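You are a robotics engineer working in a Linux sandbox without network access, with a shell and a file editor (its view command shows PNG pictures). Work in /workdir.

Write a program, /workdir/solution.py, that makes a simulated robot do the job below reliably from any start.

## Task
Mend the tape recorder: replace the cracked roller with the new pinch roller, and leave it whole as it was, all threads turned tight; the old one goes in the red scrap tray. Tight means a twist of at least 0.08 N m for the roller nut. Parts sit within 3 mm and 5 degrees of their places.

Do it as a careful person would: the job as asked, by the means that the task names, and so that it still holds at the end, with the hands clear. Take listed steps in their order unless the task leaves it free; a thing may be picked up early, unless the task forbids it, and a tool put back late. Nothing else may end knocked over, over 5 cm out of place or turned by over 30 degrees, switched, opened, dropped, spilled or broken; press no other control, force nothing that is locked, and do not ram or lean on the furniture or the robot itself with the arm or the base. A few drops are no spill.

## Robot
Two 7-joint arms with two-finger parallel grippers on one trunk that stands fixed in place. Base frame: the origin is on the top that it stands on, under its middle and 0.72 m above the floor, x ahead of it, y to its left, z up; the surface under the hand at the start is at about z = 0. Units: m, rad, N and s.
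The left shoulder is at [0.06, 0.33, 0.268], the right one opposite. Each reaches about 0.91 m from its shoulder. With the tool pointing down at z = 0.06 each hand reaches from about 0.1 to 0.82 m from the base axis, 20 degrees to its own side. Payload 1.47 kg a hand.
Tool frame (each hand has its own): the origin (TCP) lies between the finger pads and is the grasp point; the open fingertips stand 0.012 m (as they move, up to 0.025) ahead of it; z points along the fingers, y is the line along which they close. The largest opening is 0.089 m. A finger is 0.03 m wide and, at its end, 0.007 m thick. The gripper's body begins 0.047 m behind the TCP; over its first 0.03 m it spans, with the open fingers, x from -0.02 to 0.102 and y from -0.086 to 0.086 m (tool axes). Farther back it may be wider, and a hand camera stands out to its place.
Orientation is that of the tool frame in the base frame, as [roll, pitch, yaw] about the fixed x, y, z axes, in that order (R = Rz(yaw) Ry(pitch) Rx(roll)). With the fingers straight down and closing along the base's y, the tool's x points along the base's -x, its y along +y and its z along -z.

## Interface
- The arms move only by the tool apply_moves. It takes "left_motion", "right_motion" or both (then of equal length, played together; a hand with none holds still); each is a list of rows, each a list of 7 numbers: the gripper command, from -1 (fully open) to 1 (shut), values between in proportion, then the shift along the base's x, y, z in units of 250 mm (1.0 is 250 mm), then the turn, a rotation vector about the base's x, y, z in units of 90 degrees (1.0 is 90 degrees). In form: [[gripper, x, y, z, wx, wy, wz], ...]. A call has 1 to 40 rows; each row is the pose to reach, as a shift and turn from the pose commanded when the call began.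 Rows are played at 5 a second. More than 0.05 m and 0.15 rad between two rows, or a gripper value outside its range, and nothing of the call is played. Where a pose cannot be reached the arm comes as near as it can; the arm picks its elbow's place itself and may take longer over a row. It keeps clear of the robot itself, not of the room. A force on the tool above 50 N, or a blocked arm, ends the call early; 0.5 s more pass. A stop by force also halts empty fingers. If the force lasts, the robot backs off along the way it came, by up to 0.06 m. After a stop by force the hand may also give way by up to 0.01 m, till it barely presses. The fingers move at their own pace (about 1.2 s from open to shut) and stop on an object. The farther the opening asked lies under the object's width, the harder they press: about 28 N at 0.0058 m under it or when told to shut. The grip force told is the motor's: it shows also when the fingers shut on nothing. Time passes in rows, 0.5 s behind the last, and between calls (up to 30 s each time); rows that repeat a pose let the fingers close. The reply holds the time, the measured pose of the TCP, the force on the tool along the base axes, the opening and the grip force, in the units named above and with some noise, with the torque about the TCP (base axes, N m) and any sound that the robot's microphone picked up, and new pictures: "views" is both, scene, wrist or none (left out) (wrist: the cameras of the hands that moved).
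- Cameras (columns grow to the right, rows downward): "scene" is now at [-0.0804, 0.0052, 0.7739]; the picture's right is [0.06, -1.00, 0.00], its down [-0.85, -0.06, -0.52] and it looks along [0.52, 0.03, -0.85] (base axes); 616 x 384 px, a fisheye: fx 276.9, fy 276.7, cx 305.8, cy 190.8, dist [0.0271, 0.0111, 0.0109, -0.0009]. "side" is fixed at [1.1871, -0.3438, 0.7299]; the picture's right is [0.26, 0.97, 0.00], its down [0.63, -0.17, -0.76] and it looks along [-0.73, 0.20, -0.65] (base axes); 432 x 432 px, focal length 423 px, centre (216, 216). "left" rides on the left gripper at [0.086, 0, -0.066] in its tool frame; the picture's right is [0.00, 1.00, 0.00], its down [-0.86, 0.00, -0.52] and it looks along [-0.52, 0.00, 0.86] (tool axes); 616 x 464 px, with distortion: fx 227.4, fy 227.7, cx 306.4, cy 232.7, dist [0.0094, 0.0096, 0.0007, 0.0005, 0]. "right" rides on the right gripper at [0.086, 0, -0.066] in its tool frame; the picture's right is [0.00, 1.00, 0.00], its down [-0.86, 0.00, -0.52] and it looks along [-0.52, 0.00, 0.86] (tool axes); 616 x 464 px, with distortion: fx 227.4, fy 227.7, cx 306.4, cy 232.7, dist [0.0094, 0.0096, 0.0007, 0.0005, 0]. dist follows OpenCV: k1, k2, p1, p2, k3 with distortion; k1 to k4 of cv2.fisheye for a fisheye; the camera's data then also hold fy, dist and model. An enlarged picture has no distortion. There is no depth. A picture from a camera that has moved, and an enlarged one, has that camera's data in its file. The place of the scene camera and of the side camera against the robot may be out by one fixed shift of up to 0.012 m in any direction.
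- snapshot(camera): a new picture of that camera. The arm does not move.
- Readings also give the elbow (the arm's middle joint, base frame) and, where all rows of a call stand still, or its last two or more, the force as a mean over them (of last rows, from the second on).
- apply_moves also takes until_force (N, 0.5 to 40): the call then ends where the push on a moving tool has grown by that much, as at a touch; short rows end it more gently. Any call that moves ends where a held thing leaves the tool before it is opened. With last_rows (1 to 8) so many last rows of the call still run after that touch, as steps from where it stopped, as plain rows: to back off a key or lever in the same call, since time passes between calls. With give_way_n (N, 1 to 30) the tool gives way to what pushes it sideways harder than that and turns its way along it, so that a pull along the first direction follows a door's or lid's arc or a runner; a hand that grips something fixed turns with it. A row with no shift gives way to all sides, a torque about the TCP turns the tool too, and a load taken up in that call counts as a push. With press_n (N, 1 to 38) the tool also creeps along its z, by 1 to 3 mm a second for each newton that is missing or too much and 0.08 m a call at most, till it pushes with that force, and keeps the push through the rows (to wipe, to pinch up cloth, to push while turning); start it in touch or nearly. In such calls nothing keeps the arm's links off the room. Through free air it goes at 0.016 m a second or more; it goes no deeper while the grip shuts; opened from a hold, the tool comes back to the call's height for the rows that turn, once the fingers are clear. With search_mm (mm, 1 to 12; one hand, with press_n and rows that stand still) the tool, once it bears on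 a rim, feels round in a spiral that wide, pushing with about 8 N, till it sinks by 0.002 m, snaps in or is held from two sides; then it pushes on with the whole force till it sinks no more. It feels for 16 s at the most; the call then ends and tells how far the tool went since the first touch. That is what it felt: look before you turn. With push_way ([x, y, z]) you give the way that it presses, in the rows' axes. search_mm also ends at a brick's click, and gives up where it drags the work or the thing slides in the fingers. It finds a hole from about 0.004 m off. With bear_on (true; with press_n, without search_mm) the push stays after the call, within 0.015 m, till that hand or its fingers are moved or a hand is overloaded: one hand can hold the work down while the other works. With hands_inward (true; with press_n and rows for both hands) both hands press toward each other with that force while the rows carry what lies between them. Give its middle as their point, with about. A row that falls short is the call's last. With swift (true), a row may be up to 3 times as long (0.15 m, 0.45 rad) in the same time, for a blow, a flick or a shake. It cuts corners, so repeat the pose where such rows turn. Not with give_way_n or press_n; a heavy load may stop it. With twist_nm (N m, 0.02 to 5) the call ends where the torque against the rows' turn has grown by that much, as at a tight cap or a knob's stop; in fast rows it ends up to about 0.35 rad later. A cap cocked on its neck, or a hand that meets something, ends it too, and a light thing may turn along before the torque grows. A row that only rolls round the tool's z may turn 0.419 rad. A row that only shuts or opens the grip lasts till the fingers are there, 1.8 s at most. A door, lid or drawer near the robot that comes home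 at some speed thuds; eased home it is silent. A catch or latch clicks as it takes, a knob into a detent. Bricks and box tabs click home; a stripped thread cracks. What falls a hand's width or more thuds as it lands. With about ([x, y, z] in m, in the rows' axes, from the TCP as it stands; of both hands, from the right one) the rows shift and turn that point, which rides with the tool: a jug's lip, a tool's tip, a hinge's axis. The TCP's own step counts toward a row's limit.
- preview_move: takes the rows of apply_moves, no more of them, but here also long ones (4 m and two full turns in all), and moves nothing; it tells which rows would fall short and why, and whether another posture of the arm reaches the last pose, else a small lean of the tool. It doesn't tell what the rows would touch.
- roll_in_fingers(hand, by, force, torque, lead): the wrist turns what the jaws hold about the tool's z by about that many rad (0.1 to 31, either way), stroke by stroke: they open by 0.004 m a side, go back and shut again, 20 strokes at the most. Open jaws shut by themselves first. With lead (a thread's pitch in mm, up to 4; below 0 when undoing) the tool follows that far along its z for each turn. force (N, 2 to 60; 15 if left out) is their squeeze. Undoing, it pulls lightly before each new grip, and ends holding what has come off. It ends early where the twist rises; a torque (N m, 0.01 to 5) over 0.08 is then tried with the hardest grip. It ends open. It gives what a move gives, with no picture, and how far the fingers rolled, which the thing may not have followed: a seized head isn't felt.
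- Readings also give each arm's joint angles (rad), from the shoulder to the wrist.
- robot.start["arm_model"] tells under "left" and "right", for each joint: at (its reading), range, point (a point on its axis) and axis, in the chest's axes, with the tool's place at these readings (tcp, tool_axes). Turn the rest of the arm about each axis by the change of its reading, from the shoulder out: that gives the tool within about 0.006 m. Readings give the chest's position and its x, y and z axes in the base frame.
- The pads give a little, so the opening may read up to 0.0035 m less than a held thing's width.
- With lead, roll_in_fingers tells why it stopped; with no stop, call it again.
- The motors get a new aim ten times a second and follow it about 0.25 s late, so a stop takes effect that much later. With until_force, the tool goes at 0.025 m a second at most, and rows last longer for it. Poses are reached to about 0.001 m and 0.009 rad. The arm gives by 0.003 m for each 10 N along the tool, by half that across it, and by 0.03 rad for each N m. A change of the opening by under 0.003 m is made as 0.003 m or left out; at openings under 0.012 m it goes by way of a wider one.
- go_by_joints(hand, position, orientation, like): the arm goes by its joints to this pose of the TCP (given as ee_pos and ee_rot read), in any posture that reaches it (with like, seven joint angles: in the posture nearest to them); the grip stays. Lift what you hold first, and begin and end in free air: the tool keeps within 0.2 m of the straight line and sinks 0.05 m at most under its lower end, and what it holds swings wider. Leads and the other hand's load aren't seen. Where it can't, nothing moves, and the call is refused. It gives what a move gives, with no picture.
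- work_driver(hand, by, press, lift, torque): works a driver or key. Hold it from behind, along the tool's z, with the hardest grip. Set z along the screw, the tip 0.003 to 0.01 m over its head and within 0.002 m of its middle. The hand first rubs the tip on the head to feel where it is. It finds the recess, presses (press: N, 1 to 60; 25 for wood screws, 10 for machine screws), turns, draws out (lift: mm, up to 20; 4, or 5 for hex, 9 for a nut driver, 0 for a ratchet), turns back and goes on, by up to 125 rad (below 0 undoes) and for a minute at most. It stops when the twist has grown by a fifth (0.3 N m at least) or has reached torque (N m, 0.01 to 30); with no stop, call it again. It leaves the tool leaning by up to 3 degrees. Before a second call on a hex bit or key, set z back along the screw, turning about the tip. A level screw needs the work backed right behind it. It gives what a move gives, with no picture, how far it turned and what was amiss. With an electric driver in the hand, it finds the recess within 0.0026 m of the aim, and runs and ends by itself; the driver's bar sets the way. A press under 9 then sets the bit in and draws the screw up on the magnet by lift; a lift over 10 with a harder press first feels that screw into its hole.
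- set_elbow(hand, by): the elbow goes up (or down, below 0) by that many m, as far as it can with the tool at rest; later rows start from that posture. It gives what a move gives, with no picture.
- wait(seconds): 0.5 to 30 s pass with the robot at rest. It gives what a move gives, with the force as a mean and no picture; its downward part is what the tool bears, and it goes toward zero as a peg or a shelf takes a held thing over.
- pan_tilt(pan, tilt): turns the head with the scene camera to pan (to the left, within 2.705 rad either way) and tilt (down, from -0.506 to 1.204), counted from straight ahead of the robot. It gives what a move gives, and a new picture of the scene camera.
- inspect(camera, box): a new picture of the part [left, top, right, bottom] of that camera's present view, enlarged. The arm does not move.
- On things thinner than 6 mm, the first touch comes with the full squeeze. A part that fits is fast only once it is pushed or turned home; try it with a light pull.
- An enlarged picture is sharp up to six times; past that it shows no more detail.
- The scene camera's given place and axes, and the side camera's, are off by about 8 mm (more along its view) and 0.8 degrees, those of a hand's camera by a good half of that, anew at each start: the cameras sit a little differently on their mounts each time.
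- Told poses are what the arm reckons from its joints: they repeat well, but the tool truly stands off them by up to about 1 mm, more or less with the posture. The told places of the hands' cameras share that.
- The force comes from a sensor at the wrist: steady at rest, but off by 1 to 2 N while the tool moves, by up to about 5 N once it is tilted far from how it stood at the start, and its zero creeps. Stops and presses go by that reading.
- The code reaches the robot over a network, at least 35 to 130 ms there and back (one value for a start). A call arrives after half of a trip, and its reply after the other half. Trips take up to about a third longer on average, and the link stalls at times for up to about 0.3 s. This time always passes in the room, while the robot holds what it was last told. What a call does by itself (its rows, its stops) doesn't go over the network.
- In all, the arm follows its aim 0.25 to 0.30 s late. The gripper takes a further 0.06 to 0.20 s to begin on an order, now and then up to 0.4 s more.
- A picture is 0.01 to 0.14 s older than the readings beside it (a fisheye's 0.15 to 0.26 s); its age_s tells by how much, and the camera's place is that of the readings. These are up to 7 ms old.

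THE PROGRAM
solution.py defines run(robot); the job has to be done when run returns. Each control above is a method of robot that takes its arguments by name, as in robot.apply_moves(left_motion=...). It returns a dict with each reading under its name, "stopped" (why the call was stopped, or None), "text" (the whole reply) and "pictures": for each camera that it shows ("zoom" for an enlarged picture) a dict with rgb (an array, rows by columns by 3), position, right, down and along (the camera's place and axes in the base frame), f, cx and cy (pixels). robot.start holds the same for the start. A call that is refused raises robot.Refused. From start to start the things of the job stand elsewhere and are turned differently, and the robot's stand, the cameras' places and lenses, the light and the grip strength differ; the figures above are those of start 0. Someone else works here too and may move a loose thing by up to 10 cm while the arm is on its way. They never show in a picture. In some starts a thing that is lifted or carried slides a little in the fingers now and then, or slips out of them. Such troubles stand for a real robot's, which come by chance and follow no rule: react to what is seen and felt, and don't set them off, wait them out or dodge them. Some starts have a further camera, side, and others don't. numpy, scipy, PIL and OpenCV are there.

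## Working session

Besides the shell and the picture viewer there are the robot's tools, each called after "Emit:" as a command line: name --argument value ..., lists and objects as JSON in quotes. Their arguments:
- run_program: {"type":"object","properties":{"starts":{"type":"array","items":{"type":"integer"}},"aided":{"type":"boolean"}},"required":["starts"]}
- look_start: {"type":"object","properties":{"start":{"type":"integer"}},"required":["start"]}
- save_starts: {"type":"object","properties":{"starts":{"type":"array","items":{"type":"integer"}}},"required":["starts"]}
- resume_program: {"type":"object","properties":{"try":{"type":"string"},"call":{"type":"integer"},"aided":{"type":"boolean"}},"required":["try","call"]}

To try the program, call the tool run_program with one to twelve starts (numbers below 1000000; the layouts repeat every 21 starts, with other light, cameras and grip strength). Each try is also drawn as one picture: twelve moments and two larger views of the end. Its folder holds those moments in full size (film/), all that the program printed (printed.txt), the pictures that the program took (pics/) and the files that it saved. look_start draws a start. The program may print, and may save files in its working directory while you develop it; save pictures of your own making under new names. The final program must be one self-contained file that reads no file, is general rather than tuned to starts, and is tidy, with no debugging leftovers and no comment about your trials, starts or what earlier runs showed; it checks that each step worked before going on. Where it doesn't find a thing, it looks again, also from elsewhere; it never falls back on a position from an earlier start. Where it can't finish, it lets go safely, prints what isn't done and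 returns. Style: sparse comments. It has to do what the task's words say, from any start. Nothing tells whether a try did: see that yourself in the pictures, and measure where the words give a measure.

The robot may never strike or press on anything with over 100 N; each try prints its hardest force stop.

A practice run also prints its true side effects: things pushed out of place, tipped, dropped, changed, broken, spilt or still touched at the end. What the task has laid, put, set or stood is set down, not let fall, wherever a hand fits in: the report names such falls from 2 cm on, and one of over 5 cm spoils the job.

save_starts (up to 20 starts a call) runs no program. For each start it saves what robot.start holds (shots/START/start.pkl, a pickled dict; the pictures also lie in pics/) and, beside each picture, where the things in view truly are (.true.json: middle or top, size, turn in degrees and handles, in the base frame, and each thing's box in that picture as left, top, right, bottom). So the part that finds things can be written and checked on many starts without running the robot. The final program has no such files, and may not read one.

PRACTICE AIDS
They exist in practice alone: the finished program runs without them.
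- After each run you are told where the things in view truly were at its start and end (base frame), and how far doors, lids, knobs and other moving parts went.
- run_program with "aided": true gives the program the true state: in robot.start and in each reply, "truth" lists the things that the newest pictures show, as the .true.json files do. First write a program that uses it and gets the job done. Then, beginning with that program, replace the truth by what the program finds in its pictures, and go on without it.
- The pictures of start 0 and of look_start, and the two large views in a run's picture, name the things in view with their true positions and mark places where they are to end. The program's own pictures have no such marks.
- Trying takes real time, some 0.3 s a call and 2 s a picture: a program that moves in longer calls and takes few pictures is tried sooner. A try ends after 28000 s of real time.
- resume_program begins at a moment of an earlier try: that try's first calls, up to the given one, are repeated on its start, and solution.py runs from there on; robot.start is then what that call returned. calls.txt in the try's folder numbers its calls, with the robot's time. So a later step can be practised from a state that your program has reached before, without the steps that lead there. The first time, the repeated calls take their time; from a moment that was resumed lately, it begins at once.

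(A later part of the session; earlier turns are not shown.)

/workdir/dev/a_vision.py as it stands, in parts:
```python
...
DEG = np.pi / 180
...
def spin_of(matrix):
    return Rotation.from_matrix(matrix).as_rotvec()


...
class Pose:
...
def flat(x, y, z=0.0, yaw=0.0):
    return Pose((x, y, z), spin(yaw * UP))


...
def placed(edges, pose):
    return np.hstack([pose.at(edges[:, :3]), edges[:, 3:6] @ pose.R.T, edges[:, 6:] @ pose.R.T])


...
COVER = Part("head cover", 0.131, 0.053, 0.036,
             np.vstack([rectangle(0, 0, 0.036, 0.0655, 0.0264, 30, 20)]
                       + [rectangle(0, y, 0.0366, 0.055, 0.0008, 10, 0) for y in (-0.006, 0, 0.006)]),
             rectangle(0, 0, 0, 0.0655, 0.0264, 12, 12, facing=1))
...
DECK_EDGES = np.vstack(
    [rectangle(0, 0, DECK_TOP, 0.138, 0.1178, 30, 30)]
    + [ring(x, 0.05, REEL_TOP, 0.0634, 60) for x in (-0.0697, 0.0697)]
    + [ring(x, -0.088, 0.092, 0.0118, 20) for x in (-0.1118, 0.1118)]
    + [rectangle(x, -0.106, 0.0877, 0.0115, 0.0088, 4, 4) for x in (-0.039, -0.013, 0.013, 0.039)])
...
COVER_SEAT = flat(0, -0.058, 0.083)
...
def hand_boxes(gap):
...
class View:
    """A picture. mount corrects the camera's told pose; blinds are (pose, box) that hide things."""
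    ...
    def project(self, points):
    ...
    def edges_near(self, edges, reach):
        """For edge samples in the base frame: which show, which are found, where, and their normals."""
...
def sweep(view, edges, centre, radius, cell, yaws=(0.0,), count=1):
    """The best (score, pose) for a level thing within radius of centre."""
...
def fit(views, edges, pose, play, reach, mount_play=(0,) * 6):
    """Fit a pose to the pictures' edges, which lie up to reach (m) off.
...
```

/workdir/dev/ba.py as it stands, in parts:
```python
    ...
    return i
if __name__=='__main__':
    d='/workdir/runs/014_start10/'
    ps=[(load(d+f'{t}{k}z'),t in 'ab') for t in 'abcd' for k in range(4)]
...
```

```bash
cd /workdir; ls; ls dev; cat dev/a_vision.py
```

```text
dev
pics
runs
shots
solution.py
start0
a_vision.py
ba.py
geo.py
lib.py
m.py
p1.py
"""Replace the pinch roller of a tape recorder with one hand and its camera.

Things are found by matching their edges to the pictures. The recorder's frame has its origin on
the table under its middle, x toward the tray and y toward the reels. A part's frame has its origin
in the middle of its underside.
"""
from functools import cached_property
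from itertools import product

import cv2
import numpy as np
from scipy.spatial.transform import Rotation

UP = np.array([0.0, 0.0, 1.0])
DEG = np.pi / 180


class Setback(Exception):
    """A step did not work and may be tried again."""


# ---------------------------------------------------------------- geometry

def spin(vector):
    return Rotation.from_rotvec(np.array(vector, float)).as_matrix()


def spin_of(matrix):
    return Rotation.from_matrix(matrix).as_rotvec()


def wrap(angle):
    return (angle + np.pi) % (2 * np.pi) - np.pi


def swing(a, b):
    """The least rotation vector that turns direction a into b."""
    axis = np.cross(a, b)
    return axis * np.arctan2(np.linalg.norm(axis), a @ b) / (np.linalg.norm(axis) + 1e-12)


class Pose:
    def __init__(self, p=(0, 0, 0), R=np.eye(3)):
        self.p, self.R = np.array(p, float), R

    def __matmul__(self, other):
        return Pose(self.at(other.p), self.R @ other.R)

    def inv(self):
        return Pose(-self.p @ self.R, self.R.T)

    def at(self, points):
        return np.asarray(points) @ self.R.T + self.p

    def local(self, points):
        return (np.asarray(points) - self.p) @ self.R

    def moved(self, shift, turn=(0, 0, 0)):
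        return Pose(self.p + shift, spin(turn) @ self.R)

    def raised(self, height):
        return Pose(self.p + height * UP, self.R)

    @property
    def yaw(self):
        return np.arctan2(self.R[1, 0], self.R[0, 0])

    @property
    def tilt(self):
        return np.arccos(min(1.0, abs(self.R[2, 2])))


def flat(x, y, z=0.0, yaw=0.0):
    return Pose((x, y, z), spin(yaw * UP))


def box(x, y, half_x, half_y, bottom, top):
    return np.array([[x - half_x, y - half_y, bottom], [x + half_x, y + half_y, top]])


def ring(x, y, z, radius, count, facing=0):
    """Edge samples, a row each: point, direction, and the normal of a side that must face us."""
    angle = (np.arange(count) + 0.5) * 2 * np.pi / count
    out = np.column_stack([np.cos(angle), np.sin(angle), 0 * angle])
    return np.hstack([[x, y, z] + radius * out, np.cross(UP, out), facing * out])


def rectangle(x, y, z, half_x, half_y, count_x, count_y, facing=0):
    rows = []
    for sign in (-1, 1):
        rows += [[x + t * half_x, y + sign * half_y, z, 1, 0, 0, 0, sign * facing, 0]
                 for t in np.linspace(-0.85, 0.85, count_x)]
        rows += [[x + sign * half_x, y + t * half_y, z, 0, 1, 0, sign * facing, 0, 0]
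                 for t in np.linspace(-0.8, 0.8, count_y)]
    return np.array(rows)


def placed(edges, pose):
    return np.hstack([pose.at(edges[:, :3]), edges[:, 3:6] @ pose.R.T, edges[:, 6:] @ pose.R.T])


# ---------------------------------------------------------------- the things

class Part:
    def __init__(self, name, length, width, height, face, foot, orange=None):
        self.name, self.length, self.width, self.height = name, length, width, height
        self.face, self.edges, self.orange = face, np.vstack([face, foot]), orange
        self.round = length == width
        self.box = box(0, 0, length / 2, width / 2, 0, height)


def roller(name, orange):
    face = np.vstack([ring(0, 0, 0.012, r, n) for r, n in ((0.014, 60), (0.0065, 44), (0.0028, 20))])
    return Part(name, 0.028, 0.028, 0.012, face, ring(0, 0, 0, 0.014, 60, facing=1), orange)


OLD_ROLLER = roller("cracked roller", orange=True)
NEW_ROLLER = roller("new roller", orange=False)
NUT = Part("roller nut", 0.022, 0.022, 0.012,
           np.vstack([ring(0, 0, 0.012, 0.0106, 64), ring(0, 0, 0.012, 0.00285, 28)]),
           ring(0, 0, 0, 0.0108, 40, facing=1))
COVER = Part("head cover", 0.131, 0.053, 0.036,
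             np.vstack([rectangle(0, 0, 0.036, 0.0655, 0.0264, 30, 20)]
                       + [rectangle(0, y, 0.0366, 0.055, 0.0008, 10, 0) for y in (-0.006, 0, 0.006)]),
             rectangle(0, 0, 0, 0.0655, 0.0264, 12, 12, facing=1))

BOARD_TOP, DECK_TOP, REEL_TOP, TRAY_FLOOR = 0.008, 0.0845, 0.094, 0.012
DECK_EDGES = np.vstack(
    [rectangle(0, 0, DECK_TOP, 0.138, 0.1178, 30, 30)]
    + [ring(x, 0.05, REEL_TOP, 0.0634, 60) for x in (-0.0697, 0.0697)]
    + [ring(x, -0.088, 0.092, 0.0118, 20) for x in (-0.1118, 0.1118)]
    + [rectangle(x, -0.106, 0.0877, 0.0115, 0.0088, 4, 4) for x in (-0.039, -0.013, 0.013, 0.039)])
PLATE_EDGES = rectangle(0, -0.058, 0.0847, 0.063, 0.0239, 50, 24)
BOARD_EDGES = rectangle(0, 0, BOARD_TOP, 0.33, 0.13, 30, 14)
TRAY_EDGES = rectangle(0, 0, 0.03, 0.055, 0.045, 24, 20)

COVER_SEAT = flat(0, -0.058, 0.083)
ROLLER_SEAT = flat(0.036, -0.062, 0.089)
NUT_SEAT = flat(0.036, -0.062, 0.102)


# ---------------------------------------------------------------- the hand's shape

def fingertip(gap):
    """How far the fingertips stand ahead of the TCP."""
    return np.interp(gap, [0, 0.022, 0.028, 0.04, 0.053, 0.07, 0.089],
                     [0.0243, 0.0254, 0.0252, 0.0242, 0.0226, 0.0189, 0.0124])


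def hand_boxes(gap):
    tip, boxes = fingertip(gap), [box(0, 0, 0.038, 0.055, -0.15, -0.04)]
    for sign in (-1, 1):
        boxes += [box(0, sign * (gap / 2 + 0.004), 0.015, 0.004, -0.02, tip),
                  box(0, sign * (gap / 2 + 0.009), 0.016, 0.009, -0.04, tip - 0.018),
                  box(0, sign * (gap / 2 + 0.025), 0.008, 0.022, -0.075, tip - 0.045)]
    return boxes


# ---------------------------------------------------------------- seeing

class View:
    """A picture. mount corrects the camera's told pose; blinds are (pose, box) that hide things."""

    def __init__(self, picture, mount=Pose(), blinds=()):
        self.lens, self.mount, self.blinds = picture, mount, list(blinds)
        self.rgb = picture["rgb"].astype(np.float32)
        self.told = Pose(picture["position"],
                         np.column_stack([picture["right"], picture["down"], picture["along"]]))

    @property
    def camera(self):
        return self.told @ self.mount

    def project(self, points):
        lens, q = self.lens, self.camera.local(points)
        depth = np.maximum(q[..., 2], 0.005)
        x, y = q[..., 0] / depth, q[..., 1] / depth
        r2, k = x * x + y * y + 1e-12, lens.get("dist")
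        if lens.get("model") == "fisheye":
            angle = np.arctan(np.sqrt(r2))
            scale = angle * np.polyval([*k[::-1], 1], angle ** 2) / np.sqrt(r2)
            x, y = x * scale, y * scale
        elif k is not None:
            scale = np.polyval([k[4], k[1], k[0], 1], np.minimum(r2, 4))
            x, y = (x * scale + 2 * k[2] * x * y + k[3] * (r2 + 2 * x * x),
                    y * scale + 2 * k[3] * x * y + k[2] * (r2 + 2 * y * y))
        return np.stack([lens["cx"] + lens["f"] * x, lens["cy"] + lens.get("fy", lens["f"]) * y], -1)

    def pixel_at(self, point):
        return max(self.camera.local(point)[2], 0.02) / self.lens["f"]

    def in_frame(self, points):
        uv = self.project(points)
        inside = ((uv > 4) & (uv < np.array(self.rgb.shape[1::-1]) - 5)).all(-1)
        return inside & (self.camera.local(points)[..., 2] > 0.02)

    def shows(self, points):
        seen = self.in_frame(points)
        for pose, corners in self.blinds:
            eye = pose.local(self.camera.p)
            ray = pose.local(points) - eye + 1e-12
            a, b = (corners[0] - eye) / ray, (corners[1] - eye) / ray
            enter, leave = np.minimum(a, b).max(-1), np.maximum(a, b).min(-1)
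            seen &= ~((enter < leave) & (leave > 0) & (enter < 0.99))
        return seen

    def sample(self, image, uv):
        uv = np.clip(uv, -9, 9999).astype(np.float32)
        return cv2.remap(image, uv[..., 0], uv[..., 1], cv2.INTER_CUBIC, borderMode=cv2.BORDER_REPLICATE)

    def colour(self, points):
        return np.median(self.sample(self.rgb, self.project(points)[None])[0], axis=0)

    @cached_property
    def slopes(self):
        """The colour gradients and the level of their noise."""
        gx, gy = gradients(self.rgb, 1.0)
        return gx, gy, max(1.5, 2.5 * np.percentile(np.linalg.norm(gx, axis=2), 35))

    def edges_near(self, edges, reach):
        """For edge samples in the base frame: which show, which are found, where, and their normals."""
        points = edges[:, :3]
        to_eye = self.camera.p - points
        facing = (edges[:, 6:] * to_eye).sum(1) / np.linalg.norm(to_eye, axis=1)
        shown = self.shows(points) & ((facing > 0.08) | ~edges[:, 6:].any(1))
        uv = self.project(points)
        along = self.project(points + 1e-4 * edges[:, 3:6]) - uv
        along /= np.linalg.norm(along, axis=1, keepdims=True) + 1e-12
        normal = along[:, ::-1] * [1, -1]
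        offsets = np.arange(-reach - 0.5, reach + 0.6, 0.5)
        gx, gy, noise = self.slopes
        gx, gy = (self.sample(g, uv[:, None] + offsets[:, None] * normal[:, None]) for g in (gx, gy))
        cross, slant = (np.linalg.norm(gx * d[:, :1, None] + gy * d[:, 1:, None], axis=2)
                        for d in (normal, along))
        before, here, after = cross[:, :-2], cross[:, 1:-1], cross[:, 2:]
        peak = (here >= before) & (here > after) & (here > noise) & (here > 2.2 * slant[:, 1:-1])
        merit = peak * here / (here + 4 * noise) * np.exp(-0.5 * (offsets[1:-1] / reach) ** 2)
        best = np.arange(len(uv)), merit.argmax(1)
        bend = np.minimum(before[best] - 2 * here[best] + after[best], -1e-6)
        offset = offsets[1:-1][best[1]] + np.clip(0.25 * (before[best] - after[best]) / bend, -0.5, 0.5)
        return shown, shown & (merit[best] > 0), uv + offset[:, None] * normal, normal

    def edge_directions(self, centre, cells, cell):
        """The level plane round centre seen from above: its edges' doubled angles as unit vectors."""
        steps = np.arange(-cells, cells + 1) * cell
        x, y = np.meshgrid(steps, steps)
        points = centre + np.stack([x, y, 0 * x], -1)
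        smooth = cv2.GaussianBlur(self.rgb, (0, 0), max(0.3, 0.45 * cell / self.pixel_at(centre)))
        gx, gy = gradients(self.sample(smooth, self.project(points)), 0.6)
        xx, yy, xy = (gx * gx).sum(2), (gy * gy).sum(2), (gx * gy).sum(2)
        weight = self.shows(points) / (xx + yy + 40)
        return np.dstack([(yy - xx) * weight, -2 * xy * weight]).astype(np.float32)


def gradients(image, blur):
    smooth = cv2.GaussianBlur(image, (0, 0), blur)
    return cv2.Sobel(smooth, -1, 1, 0, scale=0.125), cv2.Sobel(smooth, -1, 0, 1, scale=0.125)


def sweep(view, edges, centre, radius, cell, yaws=(0.0,), count=1):
    """The best (score, pose) for a level thing within radius of centre."""
    centre = np.array(centre, float)
    span, size = int(radius / cell) + 1, int(np.hypot(edges[:, 0], edges[:, 1]).max() / cell) + 2
    scores = np.zeros((len(yaws), 2 * span + 1, 2 * span + 1), np.float32)
    layer = np.round(edges[:, 2] / (2 * cell))
    for level in np.unique(layer):
        group = edges[layer == level]
        field = view.edge_directions(centre + group[:, 2].mean() * UP, span + size, cell)
        for score, yaw in zip(scores, yaws):
            turned = placed(group, flat(0, 0, 0, yaw))
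            column, row = np.round(turned[:, :2].T / cell).astype(int) + size
            angle = 2 * np.arctan2(turned[:, 4], turned[:, 3])
            stencil = np.zeros((2 * size + 1, 2 * size + 1, 2), np.float32)
            np.add.at(stencil, (row, column), np.column_stack([np.cos(angle), np.sin(angle)]))
            score += cv2.matchTemplate(field, stencil, cv2.TM_CCORR) / len(edges)
    found, apart = [], min(size // 2, 12)
    for _ in range(count):
        k, row, column = np.unravel_index(scores.argmax(), scores.shape)
        place = centre + cell * np.array([column - span, row - span, 0])
        found.append((scores[k, row, column], flat(*place, yaws[k])))
        scores[:, max(0, row - apart):row + apart + 1, max(0, column - apart):column + apart + 1] = -1
    return found


def fit(views, edges, pose, play, reach, mount_play=(0,) * 6):
    """Fit a pose to the pictures' edges, which lie up to reach (m) off.

    play tells how far each of its shifts and turns may be out; with mount_play the camera's mount
    is fitted too. Gives the pose, the share of the edges that show and the share of those that fit.
    """
    play = np.array([*play, *mount_play], float)
    free, mount = np.flatnonzero(play), views[0].mount

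    def apply(x):
        step = np.zeros(12)
        step[free] = x * play[free]
        if any(mount_play):
            for view in views:
                view.mount = mount @ Pose(step[6:9], spin(step[9:]))
        return pose.moved(step[:3], step[3:6])

    def misfit(x):
        points = apply(x).at(edges[:, :3])
        return np.concatenate([((view.project(points[found]) - uv[found]) * normal[found]).sum(1)
                               for view, (_, found, uv, normal) in zip(views, marks)])

    x, unit = np.zeros(len(free)), np.eye(len(free))
    widest = max(2.5, reach / views[0].pixel_at(pose.at(edges[:, :3].mean(0))))
    for pixels in [*np.geomspace(widest, 2.5, 5), 2.5]:
        world = placed(edges, apply(x))
        marks = [view.edges_near(world, pixels) for view in views]
        for _ in range(3):
            r = misfit(x)
            slope = np.column_stack([(misfit(x + 1e-3 * e) - r) / 1e-3 for e in unit])
            spread = pixels / 4
            weight = 1 / (spread ** 2 + r ** 2) * min(1, 60 * len(views) / (len(r) + 1))
            x = x - np.linalg.solve(slope.T * weight @ slope + unit, slope.T * weight @ r + x)
    shown = sum(mark[0].sum() for mark in marks)
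    fitting = (np.abs(misfit(x)) < 1.3).sum()
    return apply(x), shown / (len(edges) * len(views)), fitting / max(shown, 1)
```

```bash
cd /workdir; cat dev/lib.py; cat dev/geo.py; cat dev/m.py; nproc; free -g
```

```text
import numpy as np, cv2, pickle
from scipy.spatial.transform import Rotation as Rot
D = np.radians
def down(yaw):
    return Rot.from_euler('z', yaw).as_matrix() @ np.diag([-1., 1., -1.])
def gap2cmd(g): return float(np.clip(1 - 2 * g / 0.0888, -1, 1))
def wrap(a): return (a + np.pi) % (2 * np.pi) - np.pi
class Bot:
    def __init__(s, robot, h, grip=None):
        s.r = robot; s.last = robot.start; s.h = h
        s.grip = gap2cmd(robot.start[h + '_finger_gap']) if grip is None else grip
        s.cp, s.cR = s.pose()
    def pose(s):
        return np.array(s.last[s.h + '_ee_pos']), Rot.from_euler('xyz', s.last[s.h + '_ee_rot']).as_matrix()
    def log(s, tag=''):
        r = s.last; h = s.h
        extra = [l for l in r['text'].split('\n') if not (l.startswith(('left_', 'right_', 'time_s', 'chest', 'head pan')) or 'joints allow' in l or 'changed by as much' in l)]
        p, R = s.pose()
        print(f"{tag} t={r['time_s']} p={r[h+'_ee_pos']} yaw={np.degrees(np.arctan2(-R[1,0],-R[0,0])):.1f} F={r[h+'_wrist_force']} M={r[h+'_moment']} gap={r[h+'_finger_gap']} gf={r[h+'_grasp_force']} j7={r[h+'_joint angles'][6]} st={(r['stopped'] or '')[:16]}", extra or '')
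    def call(s, name, tag=None, **k):
        r = getattr(s.r, name)(**k)
        if 'left_ee_pos' in r:
            s.last = r
            p, R = s.pose()
            if name not in ('apply_moves', 'wait', 'snapshot', 'pan_tilt') or r['stopped'] or 'press_n' in k or 'out of reach' in r['text']:
                s.cp, s.cR = p, R
            if tag is not None: s.log(tag)
        return r
    def yaw(s): return np.arctan2(-s.cR[1, 0], -s.cR[0, 0])
    def turn_to(s, yaw):
        sg = 1 if s.h == 'left' else -1
        j = s.last[s.h + '_joint angles'][6]
        d = wrap(yaw - s.yaw())
        return min((d, d + 2 * np.pi, d - 2 * np.pi), key=lambda x: abs(j + sg * x))
    def go(s, p=None, yaw=None, R=None, gap=None, step=0.04, hold=1, tag='', **k):
        if yaw is not None:
            d = s.turn_to(yaw)
            if abs(d) > 2.6:
                s.go(None if p is None else (s.cp + p) / 2, R=down(s.yaw() + d / 2), tag=None, hold=0)
            R = down(yaw)
        p0, R0 = s.cp, s.cR
        p = p0 if p is None else np.array(p, float); R = R0 if R is None else R
        if gap is not None: s.grip = gap2cmd(gap)
        d = p - p0; w = Rot.from_matrix(R @ R0.T).as_rotvec()
        n = int(max(1, np.ceil(np.linalg.norm(d) / step), np.ceil(np.linalg.norm(w) / 0.14)))
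        n = min(n, 40 - hold)
        rows = [[s.grip, *(d * i / n / 0.25), *(w * i / n / (np.pi / 2))] for i in range(1, n + 1)]
        rows += [rows[-1]] * hold
        s.cp, s.cR = p, R
        return s.call('apply_moves', tag=tag, **{s.h + '_motion': [[float(x) for x in r] for r in rows]}, **k)
    def by(s, dx=0, dy=0, dz=0, **k): return s.go(s.cp + [dx, dy, dz], **k)
    def fingers(s, gap, hold=3, tag='fingers'): return s.go(gap=gap, hold=hold, tag=tag)
    def save(s, name, pic):
        pic = dict(pic); pic['tool'] = s.pose(); pic['gap'] = s.last[s.h + '_finger_gap']
        pickle.dump(pic, open(name + '.pkl', 'wb'))
        cv2.imwrite(name + '.png', pic['rgb'][..., ::-1])
    def snap(s, name, cam=None):
        cam = cam or s.h
        r = s.call('snapshot', camera=cam); s.save(name, r['pictures'][cam]); s.truth = r.get('truth'); return r
    def zoom(s, name, box, cam=None):
        r = s.call('inspect', camera=cam or s.h, box=[int(x) for x in box]); s.save(name, r['pictures']['zoom']); s.truth = r.get('truth'); return r
    def zoom_at(s, name, P, w=104):
        p, R = s.pose()
        q = R.T @ (np.array(P) - p) - [0.086, 0, -0.066]
        A = np.array([[0, 1, 0], [-0.856, 0, -0.517], [-0.517, 0, 0.856]])
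        q = A @ q; u = 306.4 + 227.4 * q[0] / q[2]; v = 232.7 + 227.4 * q[1] / q[2]
        h = w * 464 / 616
        u = np.clip(u, w / 2, 616 - w / 2); v = np.clip(v, h / 2, 464 - h / 2)
        return s.zoom(name, [u - w / 2, v - h / 2, u + w / 2, v + h / 2])
class Frame:
    def __init__(s, x, y, yaw): s.o = np.array([x, y, 0.]); s.yaw = yaw; s.R = Rot.from_euler('z', yaw).as_matrix()
    def __call__(s, x, y, z): return s.o + s.R @ [x, y, z]
import numpy as np, cv2, pickle
from scipy.spatial.transform import Rotation as Rot
def load(n): return pickle.load(open(n + '.pkl', 'rb'))
def project(p, P, err=None):
    A = np.array([p['right'], p['down'], p['along']]); q = (np.asarray(P) - p['position']) @ A.T
    if err is not None: q = (q - err[:3]) @ Rot.from_rotvec(err[3:]).as_matrix()
    z = np.maximum(q[..., 2], 1e-3); x, y = q[..., 0] / z, q[..., 1] / z
    m = p.get('model')
    if m == 'fisheye':
        r = np.hypot(x, y) + 1e-12; t = np.arctan(r); k = p['dist']; t2 = t * t
        s = t * (1 + t2 * (k[0] + t2 * (k[1] + t2 * (k[2] + t2 * k[3])))) / r; x, y = x * s, y * s
    elif m:
        k1, k2, p1, p2, k3 = p['dist']; r2 = x * x + y * y; s = 1 + r2 * (k1 + r2 * (k2 + r2 * k3))
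        x, y = x * s + 2 * p1 * x * y + p2 * (r2 + 2 * x * x), y * s + p1 * (r2 + 2 * y * y) + 2 * p2 * x * y
    return np.stack([p['cx'] + p['f'] * x, p['cy'] + p.get('fy', p['f']) * y], -1)
def ortho(p, x0, y0, yaw, z, xr, yr, res, err=None):
    X, Y = np.meshgrid(np.arange(xr[0], xr[1], res), np.arange(yr[1], yr[0], -res))
    c, s = np.cos(yaw), np.sin(yaw)
    uv = project(p, np.stack([x0 + c * X - s * Y, y0 + s * X + c * Y, X * 0 + z], -1), err).astype(np.float32)
    return cv2.remap(p['rgb'], uv[..., 0], uv[..., 1], cv2.INTER_LINEAR)
import sys,cv2,numpy as np
# montage: m.py out cols width files...
out,cols,w=sys.argv[1],int(sys.argv[2]),int(sys.argv[3])
ims=[]
for f in sys.argv[4:]:
    i=cv2.imread(f if f.endswith('.png') else f+'.png'); i=cv2.resize(i,(w,w*464//616),interpolation=cv2.INTER_AREA)
    cv2.putText(i,f[-28:],(4,14),0,0.45,(0,255,255),1); ims.append(i)
while len(ims)%cols: ims.append(ims[0]*0)
cv2.imwrite(f'/tmp/v/{out}.png',np.vstack([np.hstack(ims[i:i+cols]) for i in range(0,len(ims),cols)]))
2
               total        used        free      shared  buff/cache   available
Mem:               3           0           3           0           0           3
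Swap:              0           0           0
```

```bash
cd /workdir; mkdir -p /tmp/v; ls runs; ls runs/014_start10 | head -80; cat runs/014_start10/printed.txt | cut -c1-260 | head -80
```

```text
003_start1
004_start1
005_start1
006_start1
007_start1
008_start1
009_start1
010_start1
011_start1
012_start1
013_start1
014_start10
015_start3
016_start3
017_start3
a0.pkl
a0.png
a0z.pkl
a0z.png
a1.pkl
a1.png
a1z.pkl
a1z.png
a2.pkl
a2.png
a2z.pkl
a2z.png
a3.pkl
a3.png
a3z.pkl
a3z.png
b0.pkl
b0.png
b0z.pkl
b0z.png
b1.pkl
b1.png
b1z.pkl
b1z.png
b2.pkl
b2.png
b2z.pkl
b2z.png
b3.pkl
b3.png
b3z.pkl
b3z.png
c0.pkl
c0.png
c0z.pkl
c0z.png
c1.pkl
c1.png
c1z.pkl
c1z.png
c2.pkl
c2.png
c2z.pkl
c2z.png
c3.pkl
c3.png
c3z.pkl
c3z.png
calls.txt
d0.pkl
d0.png
d0z.pkl
d0z.png
d1.pkl
d1.png
d1z.pkl
d1z.png
d2.pkl
d2.png
d2z.pkl
d2z.png
d3.pkl
d3.png
d3z.pkl
d3z.png
film
film.png
held.pkl
held.png
heldz.pkl
heldz.png
pics
printed.txt
solution.py
tray.pkl
tray.png
fingers t=43.7 p=[0.4634, 0.1088, 0.2001] yaw=-178.1 F=[0.0, -0.3, 0.1] M=[0.06, 0.0, -0.01] gap=0.07 gf=0.0 j7=0.536 st= 
 t=47.6 p=[0.4627, 0.1092, 0.1219] yaw=-178.1 F=[0.0, -0.3, 0.0] M=[0.04, -0.01, -0.01] gap=0.07 gf=0.0 j7=0.506 st= 
fingers t=49.6 p=[0.4627, 0.1093, 0.1222] yaw=-178.1 F=[0.0, -0.1, 0.3] M=[0.03, 0.01, -0.01] gap=0.0532 gf=27.3 j7=0.506 st= 
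 t=53.9 p=[0.463, 0.1095, 0.1919] yaw=-178.1 F=[0.1, -0.1, -0.5] M=[0.03, 0.02, -0.01] gap=0.0532 gf=26.8 j7=0.534 st= ['heard: pop']
 t=60.3 p=[0.2225, -0.0278, 0.2001] yaw=2.0 F=[0.1, 0.1, -0.3] M=[0.01, 0.02, -0.01] gap=0.0532 gf=27.1 j7=-1.922 st= 
 t=62.1 p=[0.2225, -0.0267, 0.0601] yaw=2.1 F=[0.1, 0.0, -0.2] M=[0.01, 0.02, -0.01] gap=0.0532 gf=26.5 j7=-1.972 st= 
 t=64.4 p=[0.223, -0.0277, 0.047] yaw=2.1 F=[0.2, -0.2, 0.7] M=[0.04, 0.08, 0.0] gap=0.0532 gf=27.2 j7=-1.983 st=stopped in row 9 
fingers t=66.2 p=[0.223, -0.0277, 0.047] yaw=2.1 F=[0.1, 0.0, 0.2] M=[0.01, 0.01, -0.01] gap=0.0752 gf=0.0 j7=-1.983 st= 
 t=67.6 p=[0.2223, -0.0266, 0.1501] yaw=2.1 F=[0.0, 0.1, 0.0] M=[-0.01, 0.0, -0.02] gap=0.0752 gf=0.1 j7=-1.939 st= 
 t=68.9 p=[0.2221, -0.0273, 0.2003] yaw=2.1 F=[0.0, 0.1, -0.1] M=[0.01, 0.0, -0.01] gap=0.0752 gf=0.1 j7=-1.932 st= 
```

```bash
cd /workdir; R=runs/014_start10; python3 dev/m.py a 4 460 $R/a0 $R/a1 $R/a2 $R/a3 $R/b0 $R/b1 $R/b2 $R/b3 $R/c0 $R/c1 $R/c2 $R/c3 $R/d0 $R/d1 $R/held $R/tray
```

```text
(no output)
```

View /tmp/v/a.png

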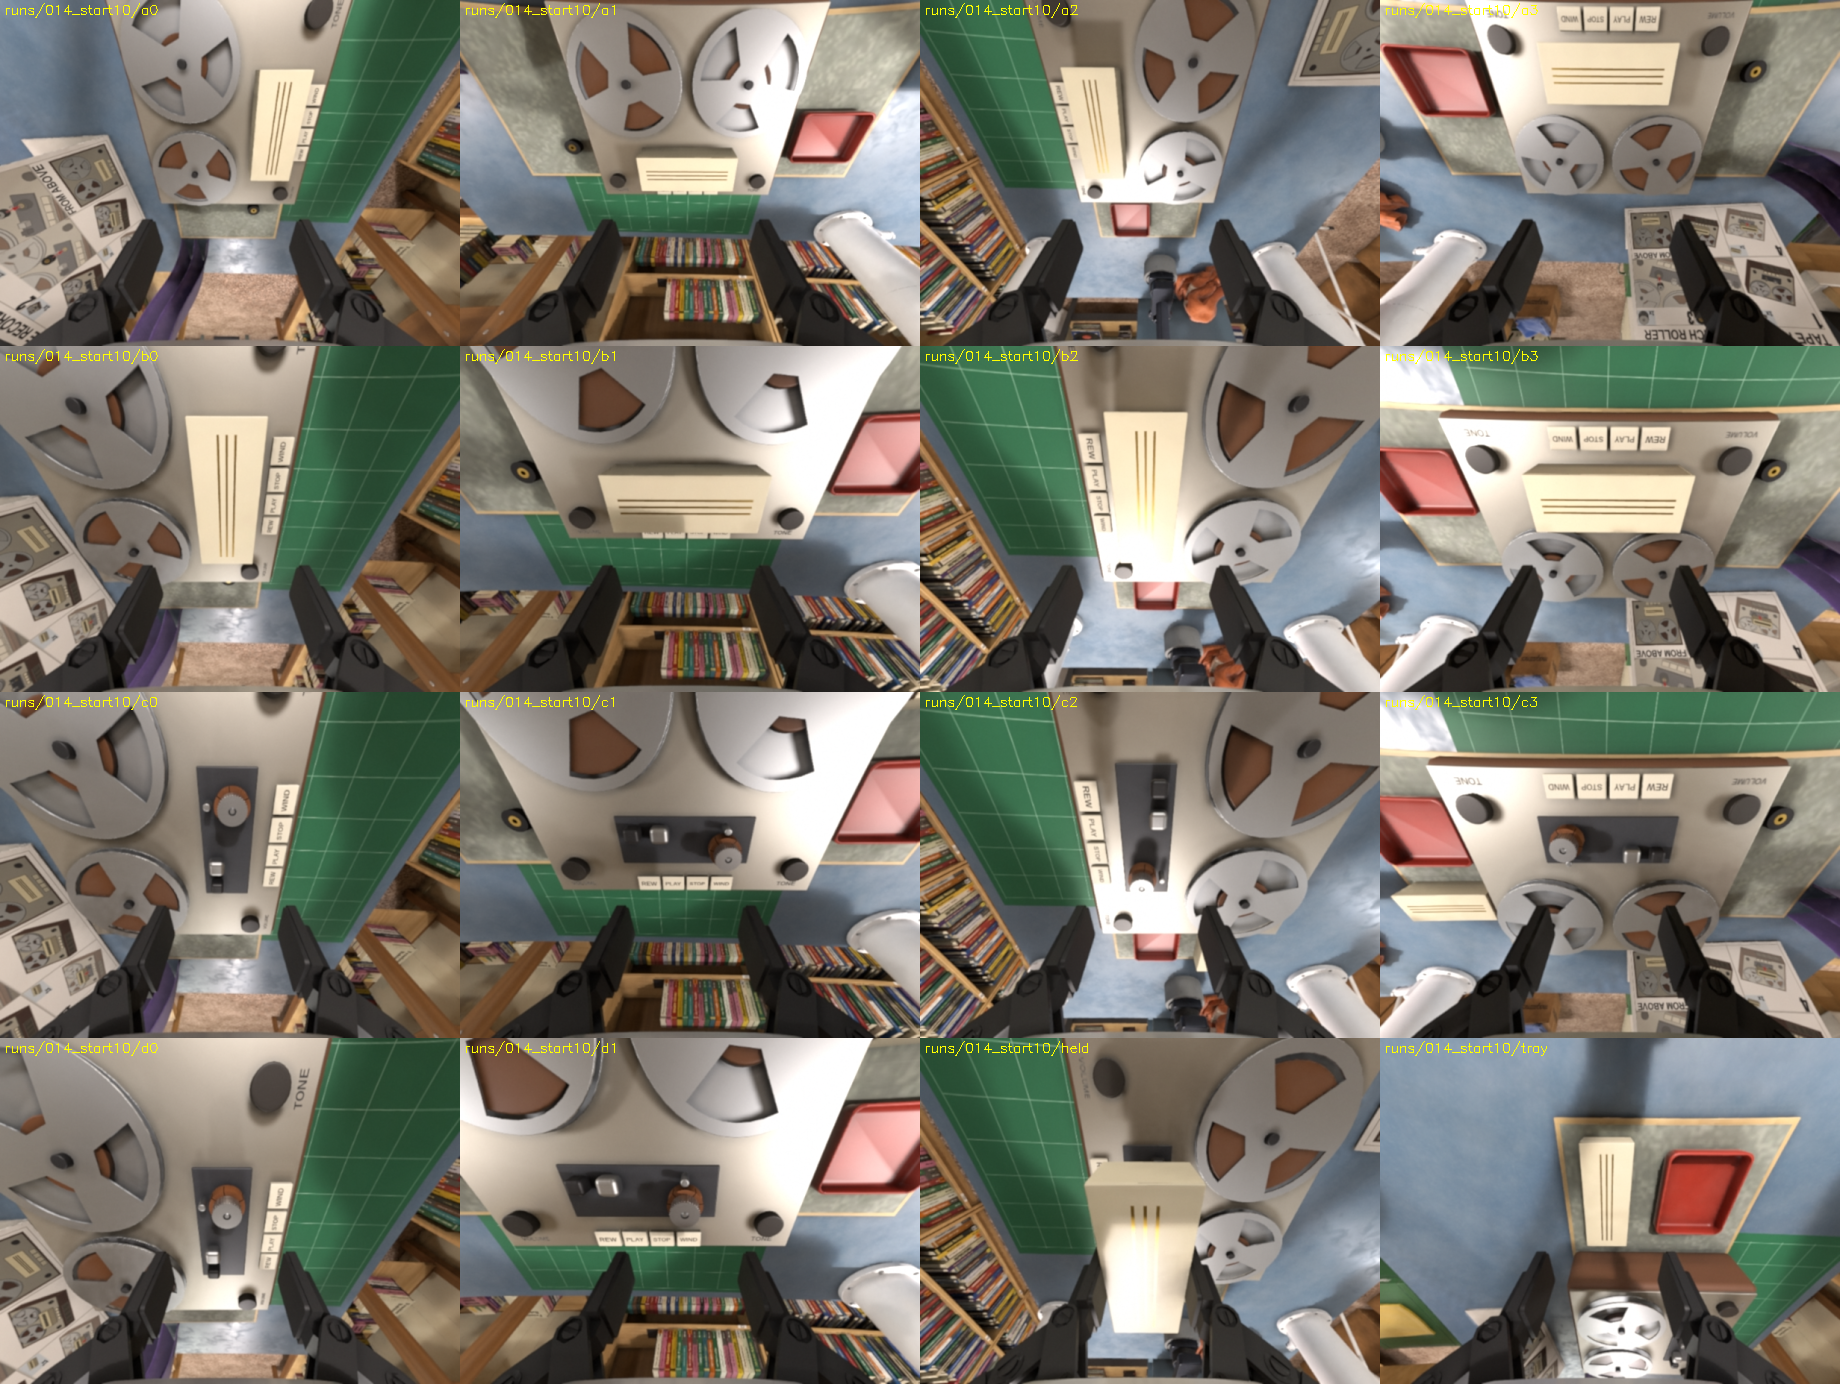

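```bash
cd /workdir; cat > dev/t1.py <<'E'
import sys,pickle,time
exec(open('/workdir/dev/a_vision.py').read())
def load(n): return pickle.load(open(n + '.pkl', 'rb'))
def blinds(p):
    tool=Pose(*p['tool']); return [(tool,b) for b in hand_boxes(p['gap'])]
def draw(view,edges,name,scale=2):
    im=cv2.resize(view.lens['rgb'][...,::-1].copy(),None,fx=scale,fy=scale,interpolation=cv2.INTER_CUBIC)
    shown,found,uv,n=view.edges_near(edges,2.5)
    pr=view.project(edges[:,:3])
    for s,f,a,b in zip(shown,found,pr,uv):
        if not s: continue
        ok=f and np.linalg.norm(a-b)<1.3
        cv2.circle(im,tuple(((a+0.5)*scale-0.5).round().astype(int).tolist()),1,(0,255,0) if ok else (0,0,255),-1)
    cv2.imwrite(name,im)
if __name__=='__main__':
    R='/workdir/runs/014_start10/'
    pics=[load(R+f'a{i}') for i in range(4)]
    views=[View(p,Pose(),blinds(p)) for p in pics]
    E=np.vstack([DECK_EDGES,placed(COVER.face[:100],COVER_SEAT)])
    guess=flat(0.48,0.04,0,-175*DEG)
    A,b,yaws=[],[],[]
    for v in views:
        t=time.time()
        (s,p),=sweep(v,E,guess.p,0.06,0.002,guess.yaw+np.arange(-8,8.1,1)*DEG)
        t1=time.time()
        p2,sh,fi=fit([v],E,p,(.02,.02,.02,.01,.01,.05),0.008)
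        print(s,p.p,p.yaw/DEG,p2.p,p2.yaw/DEG,sh,fi,t1-t,time.time()-t1)
        A.append(np.hstack([np.eye(3)[:,:2],-v.told.R])); b.append(p2.p); yaws.append(p2.yaw)
    x=np.linalg.lstsq(np.vstack(A),np.hstack(b),rcond=None)[0]
    print(x)
    for v in views: v.mount=Pose(x[2:])
    t=time.time()
    p,sh,fi=fit(views,E,flat(x[0],x[1],0,np.angle(np.exp(1j*np.array(yaws)).sum())),(.01,.01,0,0,0,.05),0.004,(.01,.01,.01,.02,.02,.02))
    print(p.p,p.yaw/DEG,sh,fi,views[0].mount.p*1000,spin_of(views[0].mount.R)/DEG,time.time()-t)
    for i,v in enumerate(views): draw(v,placed(E,p),f'/tmp/v/f{i}.png')
    pickle.dump((views[0].mount.p,views[0].mount.R,p.p,p.R),open('/tmp/v/cal10.pkl','wb'))
E
python3 dev/t1.py; python3 dev/m.py a 2 900 /tmp/v/f0 /tmp/v/f1 /tmp/v/f2 /tmp/v/f3
```

```text
0.671324 [0.472 0.05  0.   ] -178.0 [ 0.47151826  0.05031842 -0.00055418] -178.36826377975683 0.8851351351351351 0.8956743002544529 0.3905766010284424 0.02608466148376465
0.6569479 [0.466 0.058 0.   ] -179.0 [4.66700350e-01 5.83942671e-02 9.26485256e-06] -178.47636917752183 0.9887387387387387 0.7699316628701595 0.37795114517211914 0.02514815330505371
0.6188592 [0.458 0.054 0.   ] -179.0 [ 4.57933734e-01  5.38499219e-02 -2.78982292e-04] -178.43702994140236 0.8783783783783784 0.841025641025641 0.3785250186920166 0.02552962303161621
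0.71884656 [0.464 0.044 0.   ] -178.0 [ 4.63042173e-01  4.54414743e-02 -1.18086445e-04] -178.40209458842614 0.9504504504504504 0.919431279620853 0.3768742084503174 0.025710582733154297
[ 0.46479362  0.0519989   0.0020076  -0.00550359 -0.00360415]
[0.46488739 0.05186536 0.        ] -178.51923706939965 0.9273648648648649 0.8609593199757134 [ 2.47025914 -6.70437833 -3.9642459 ] [-0.23685981 -0.09904875  0.04198258] 0.07729649543762207
```

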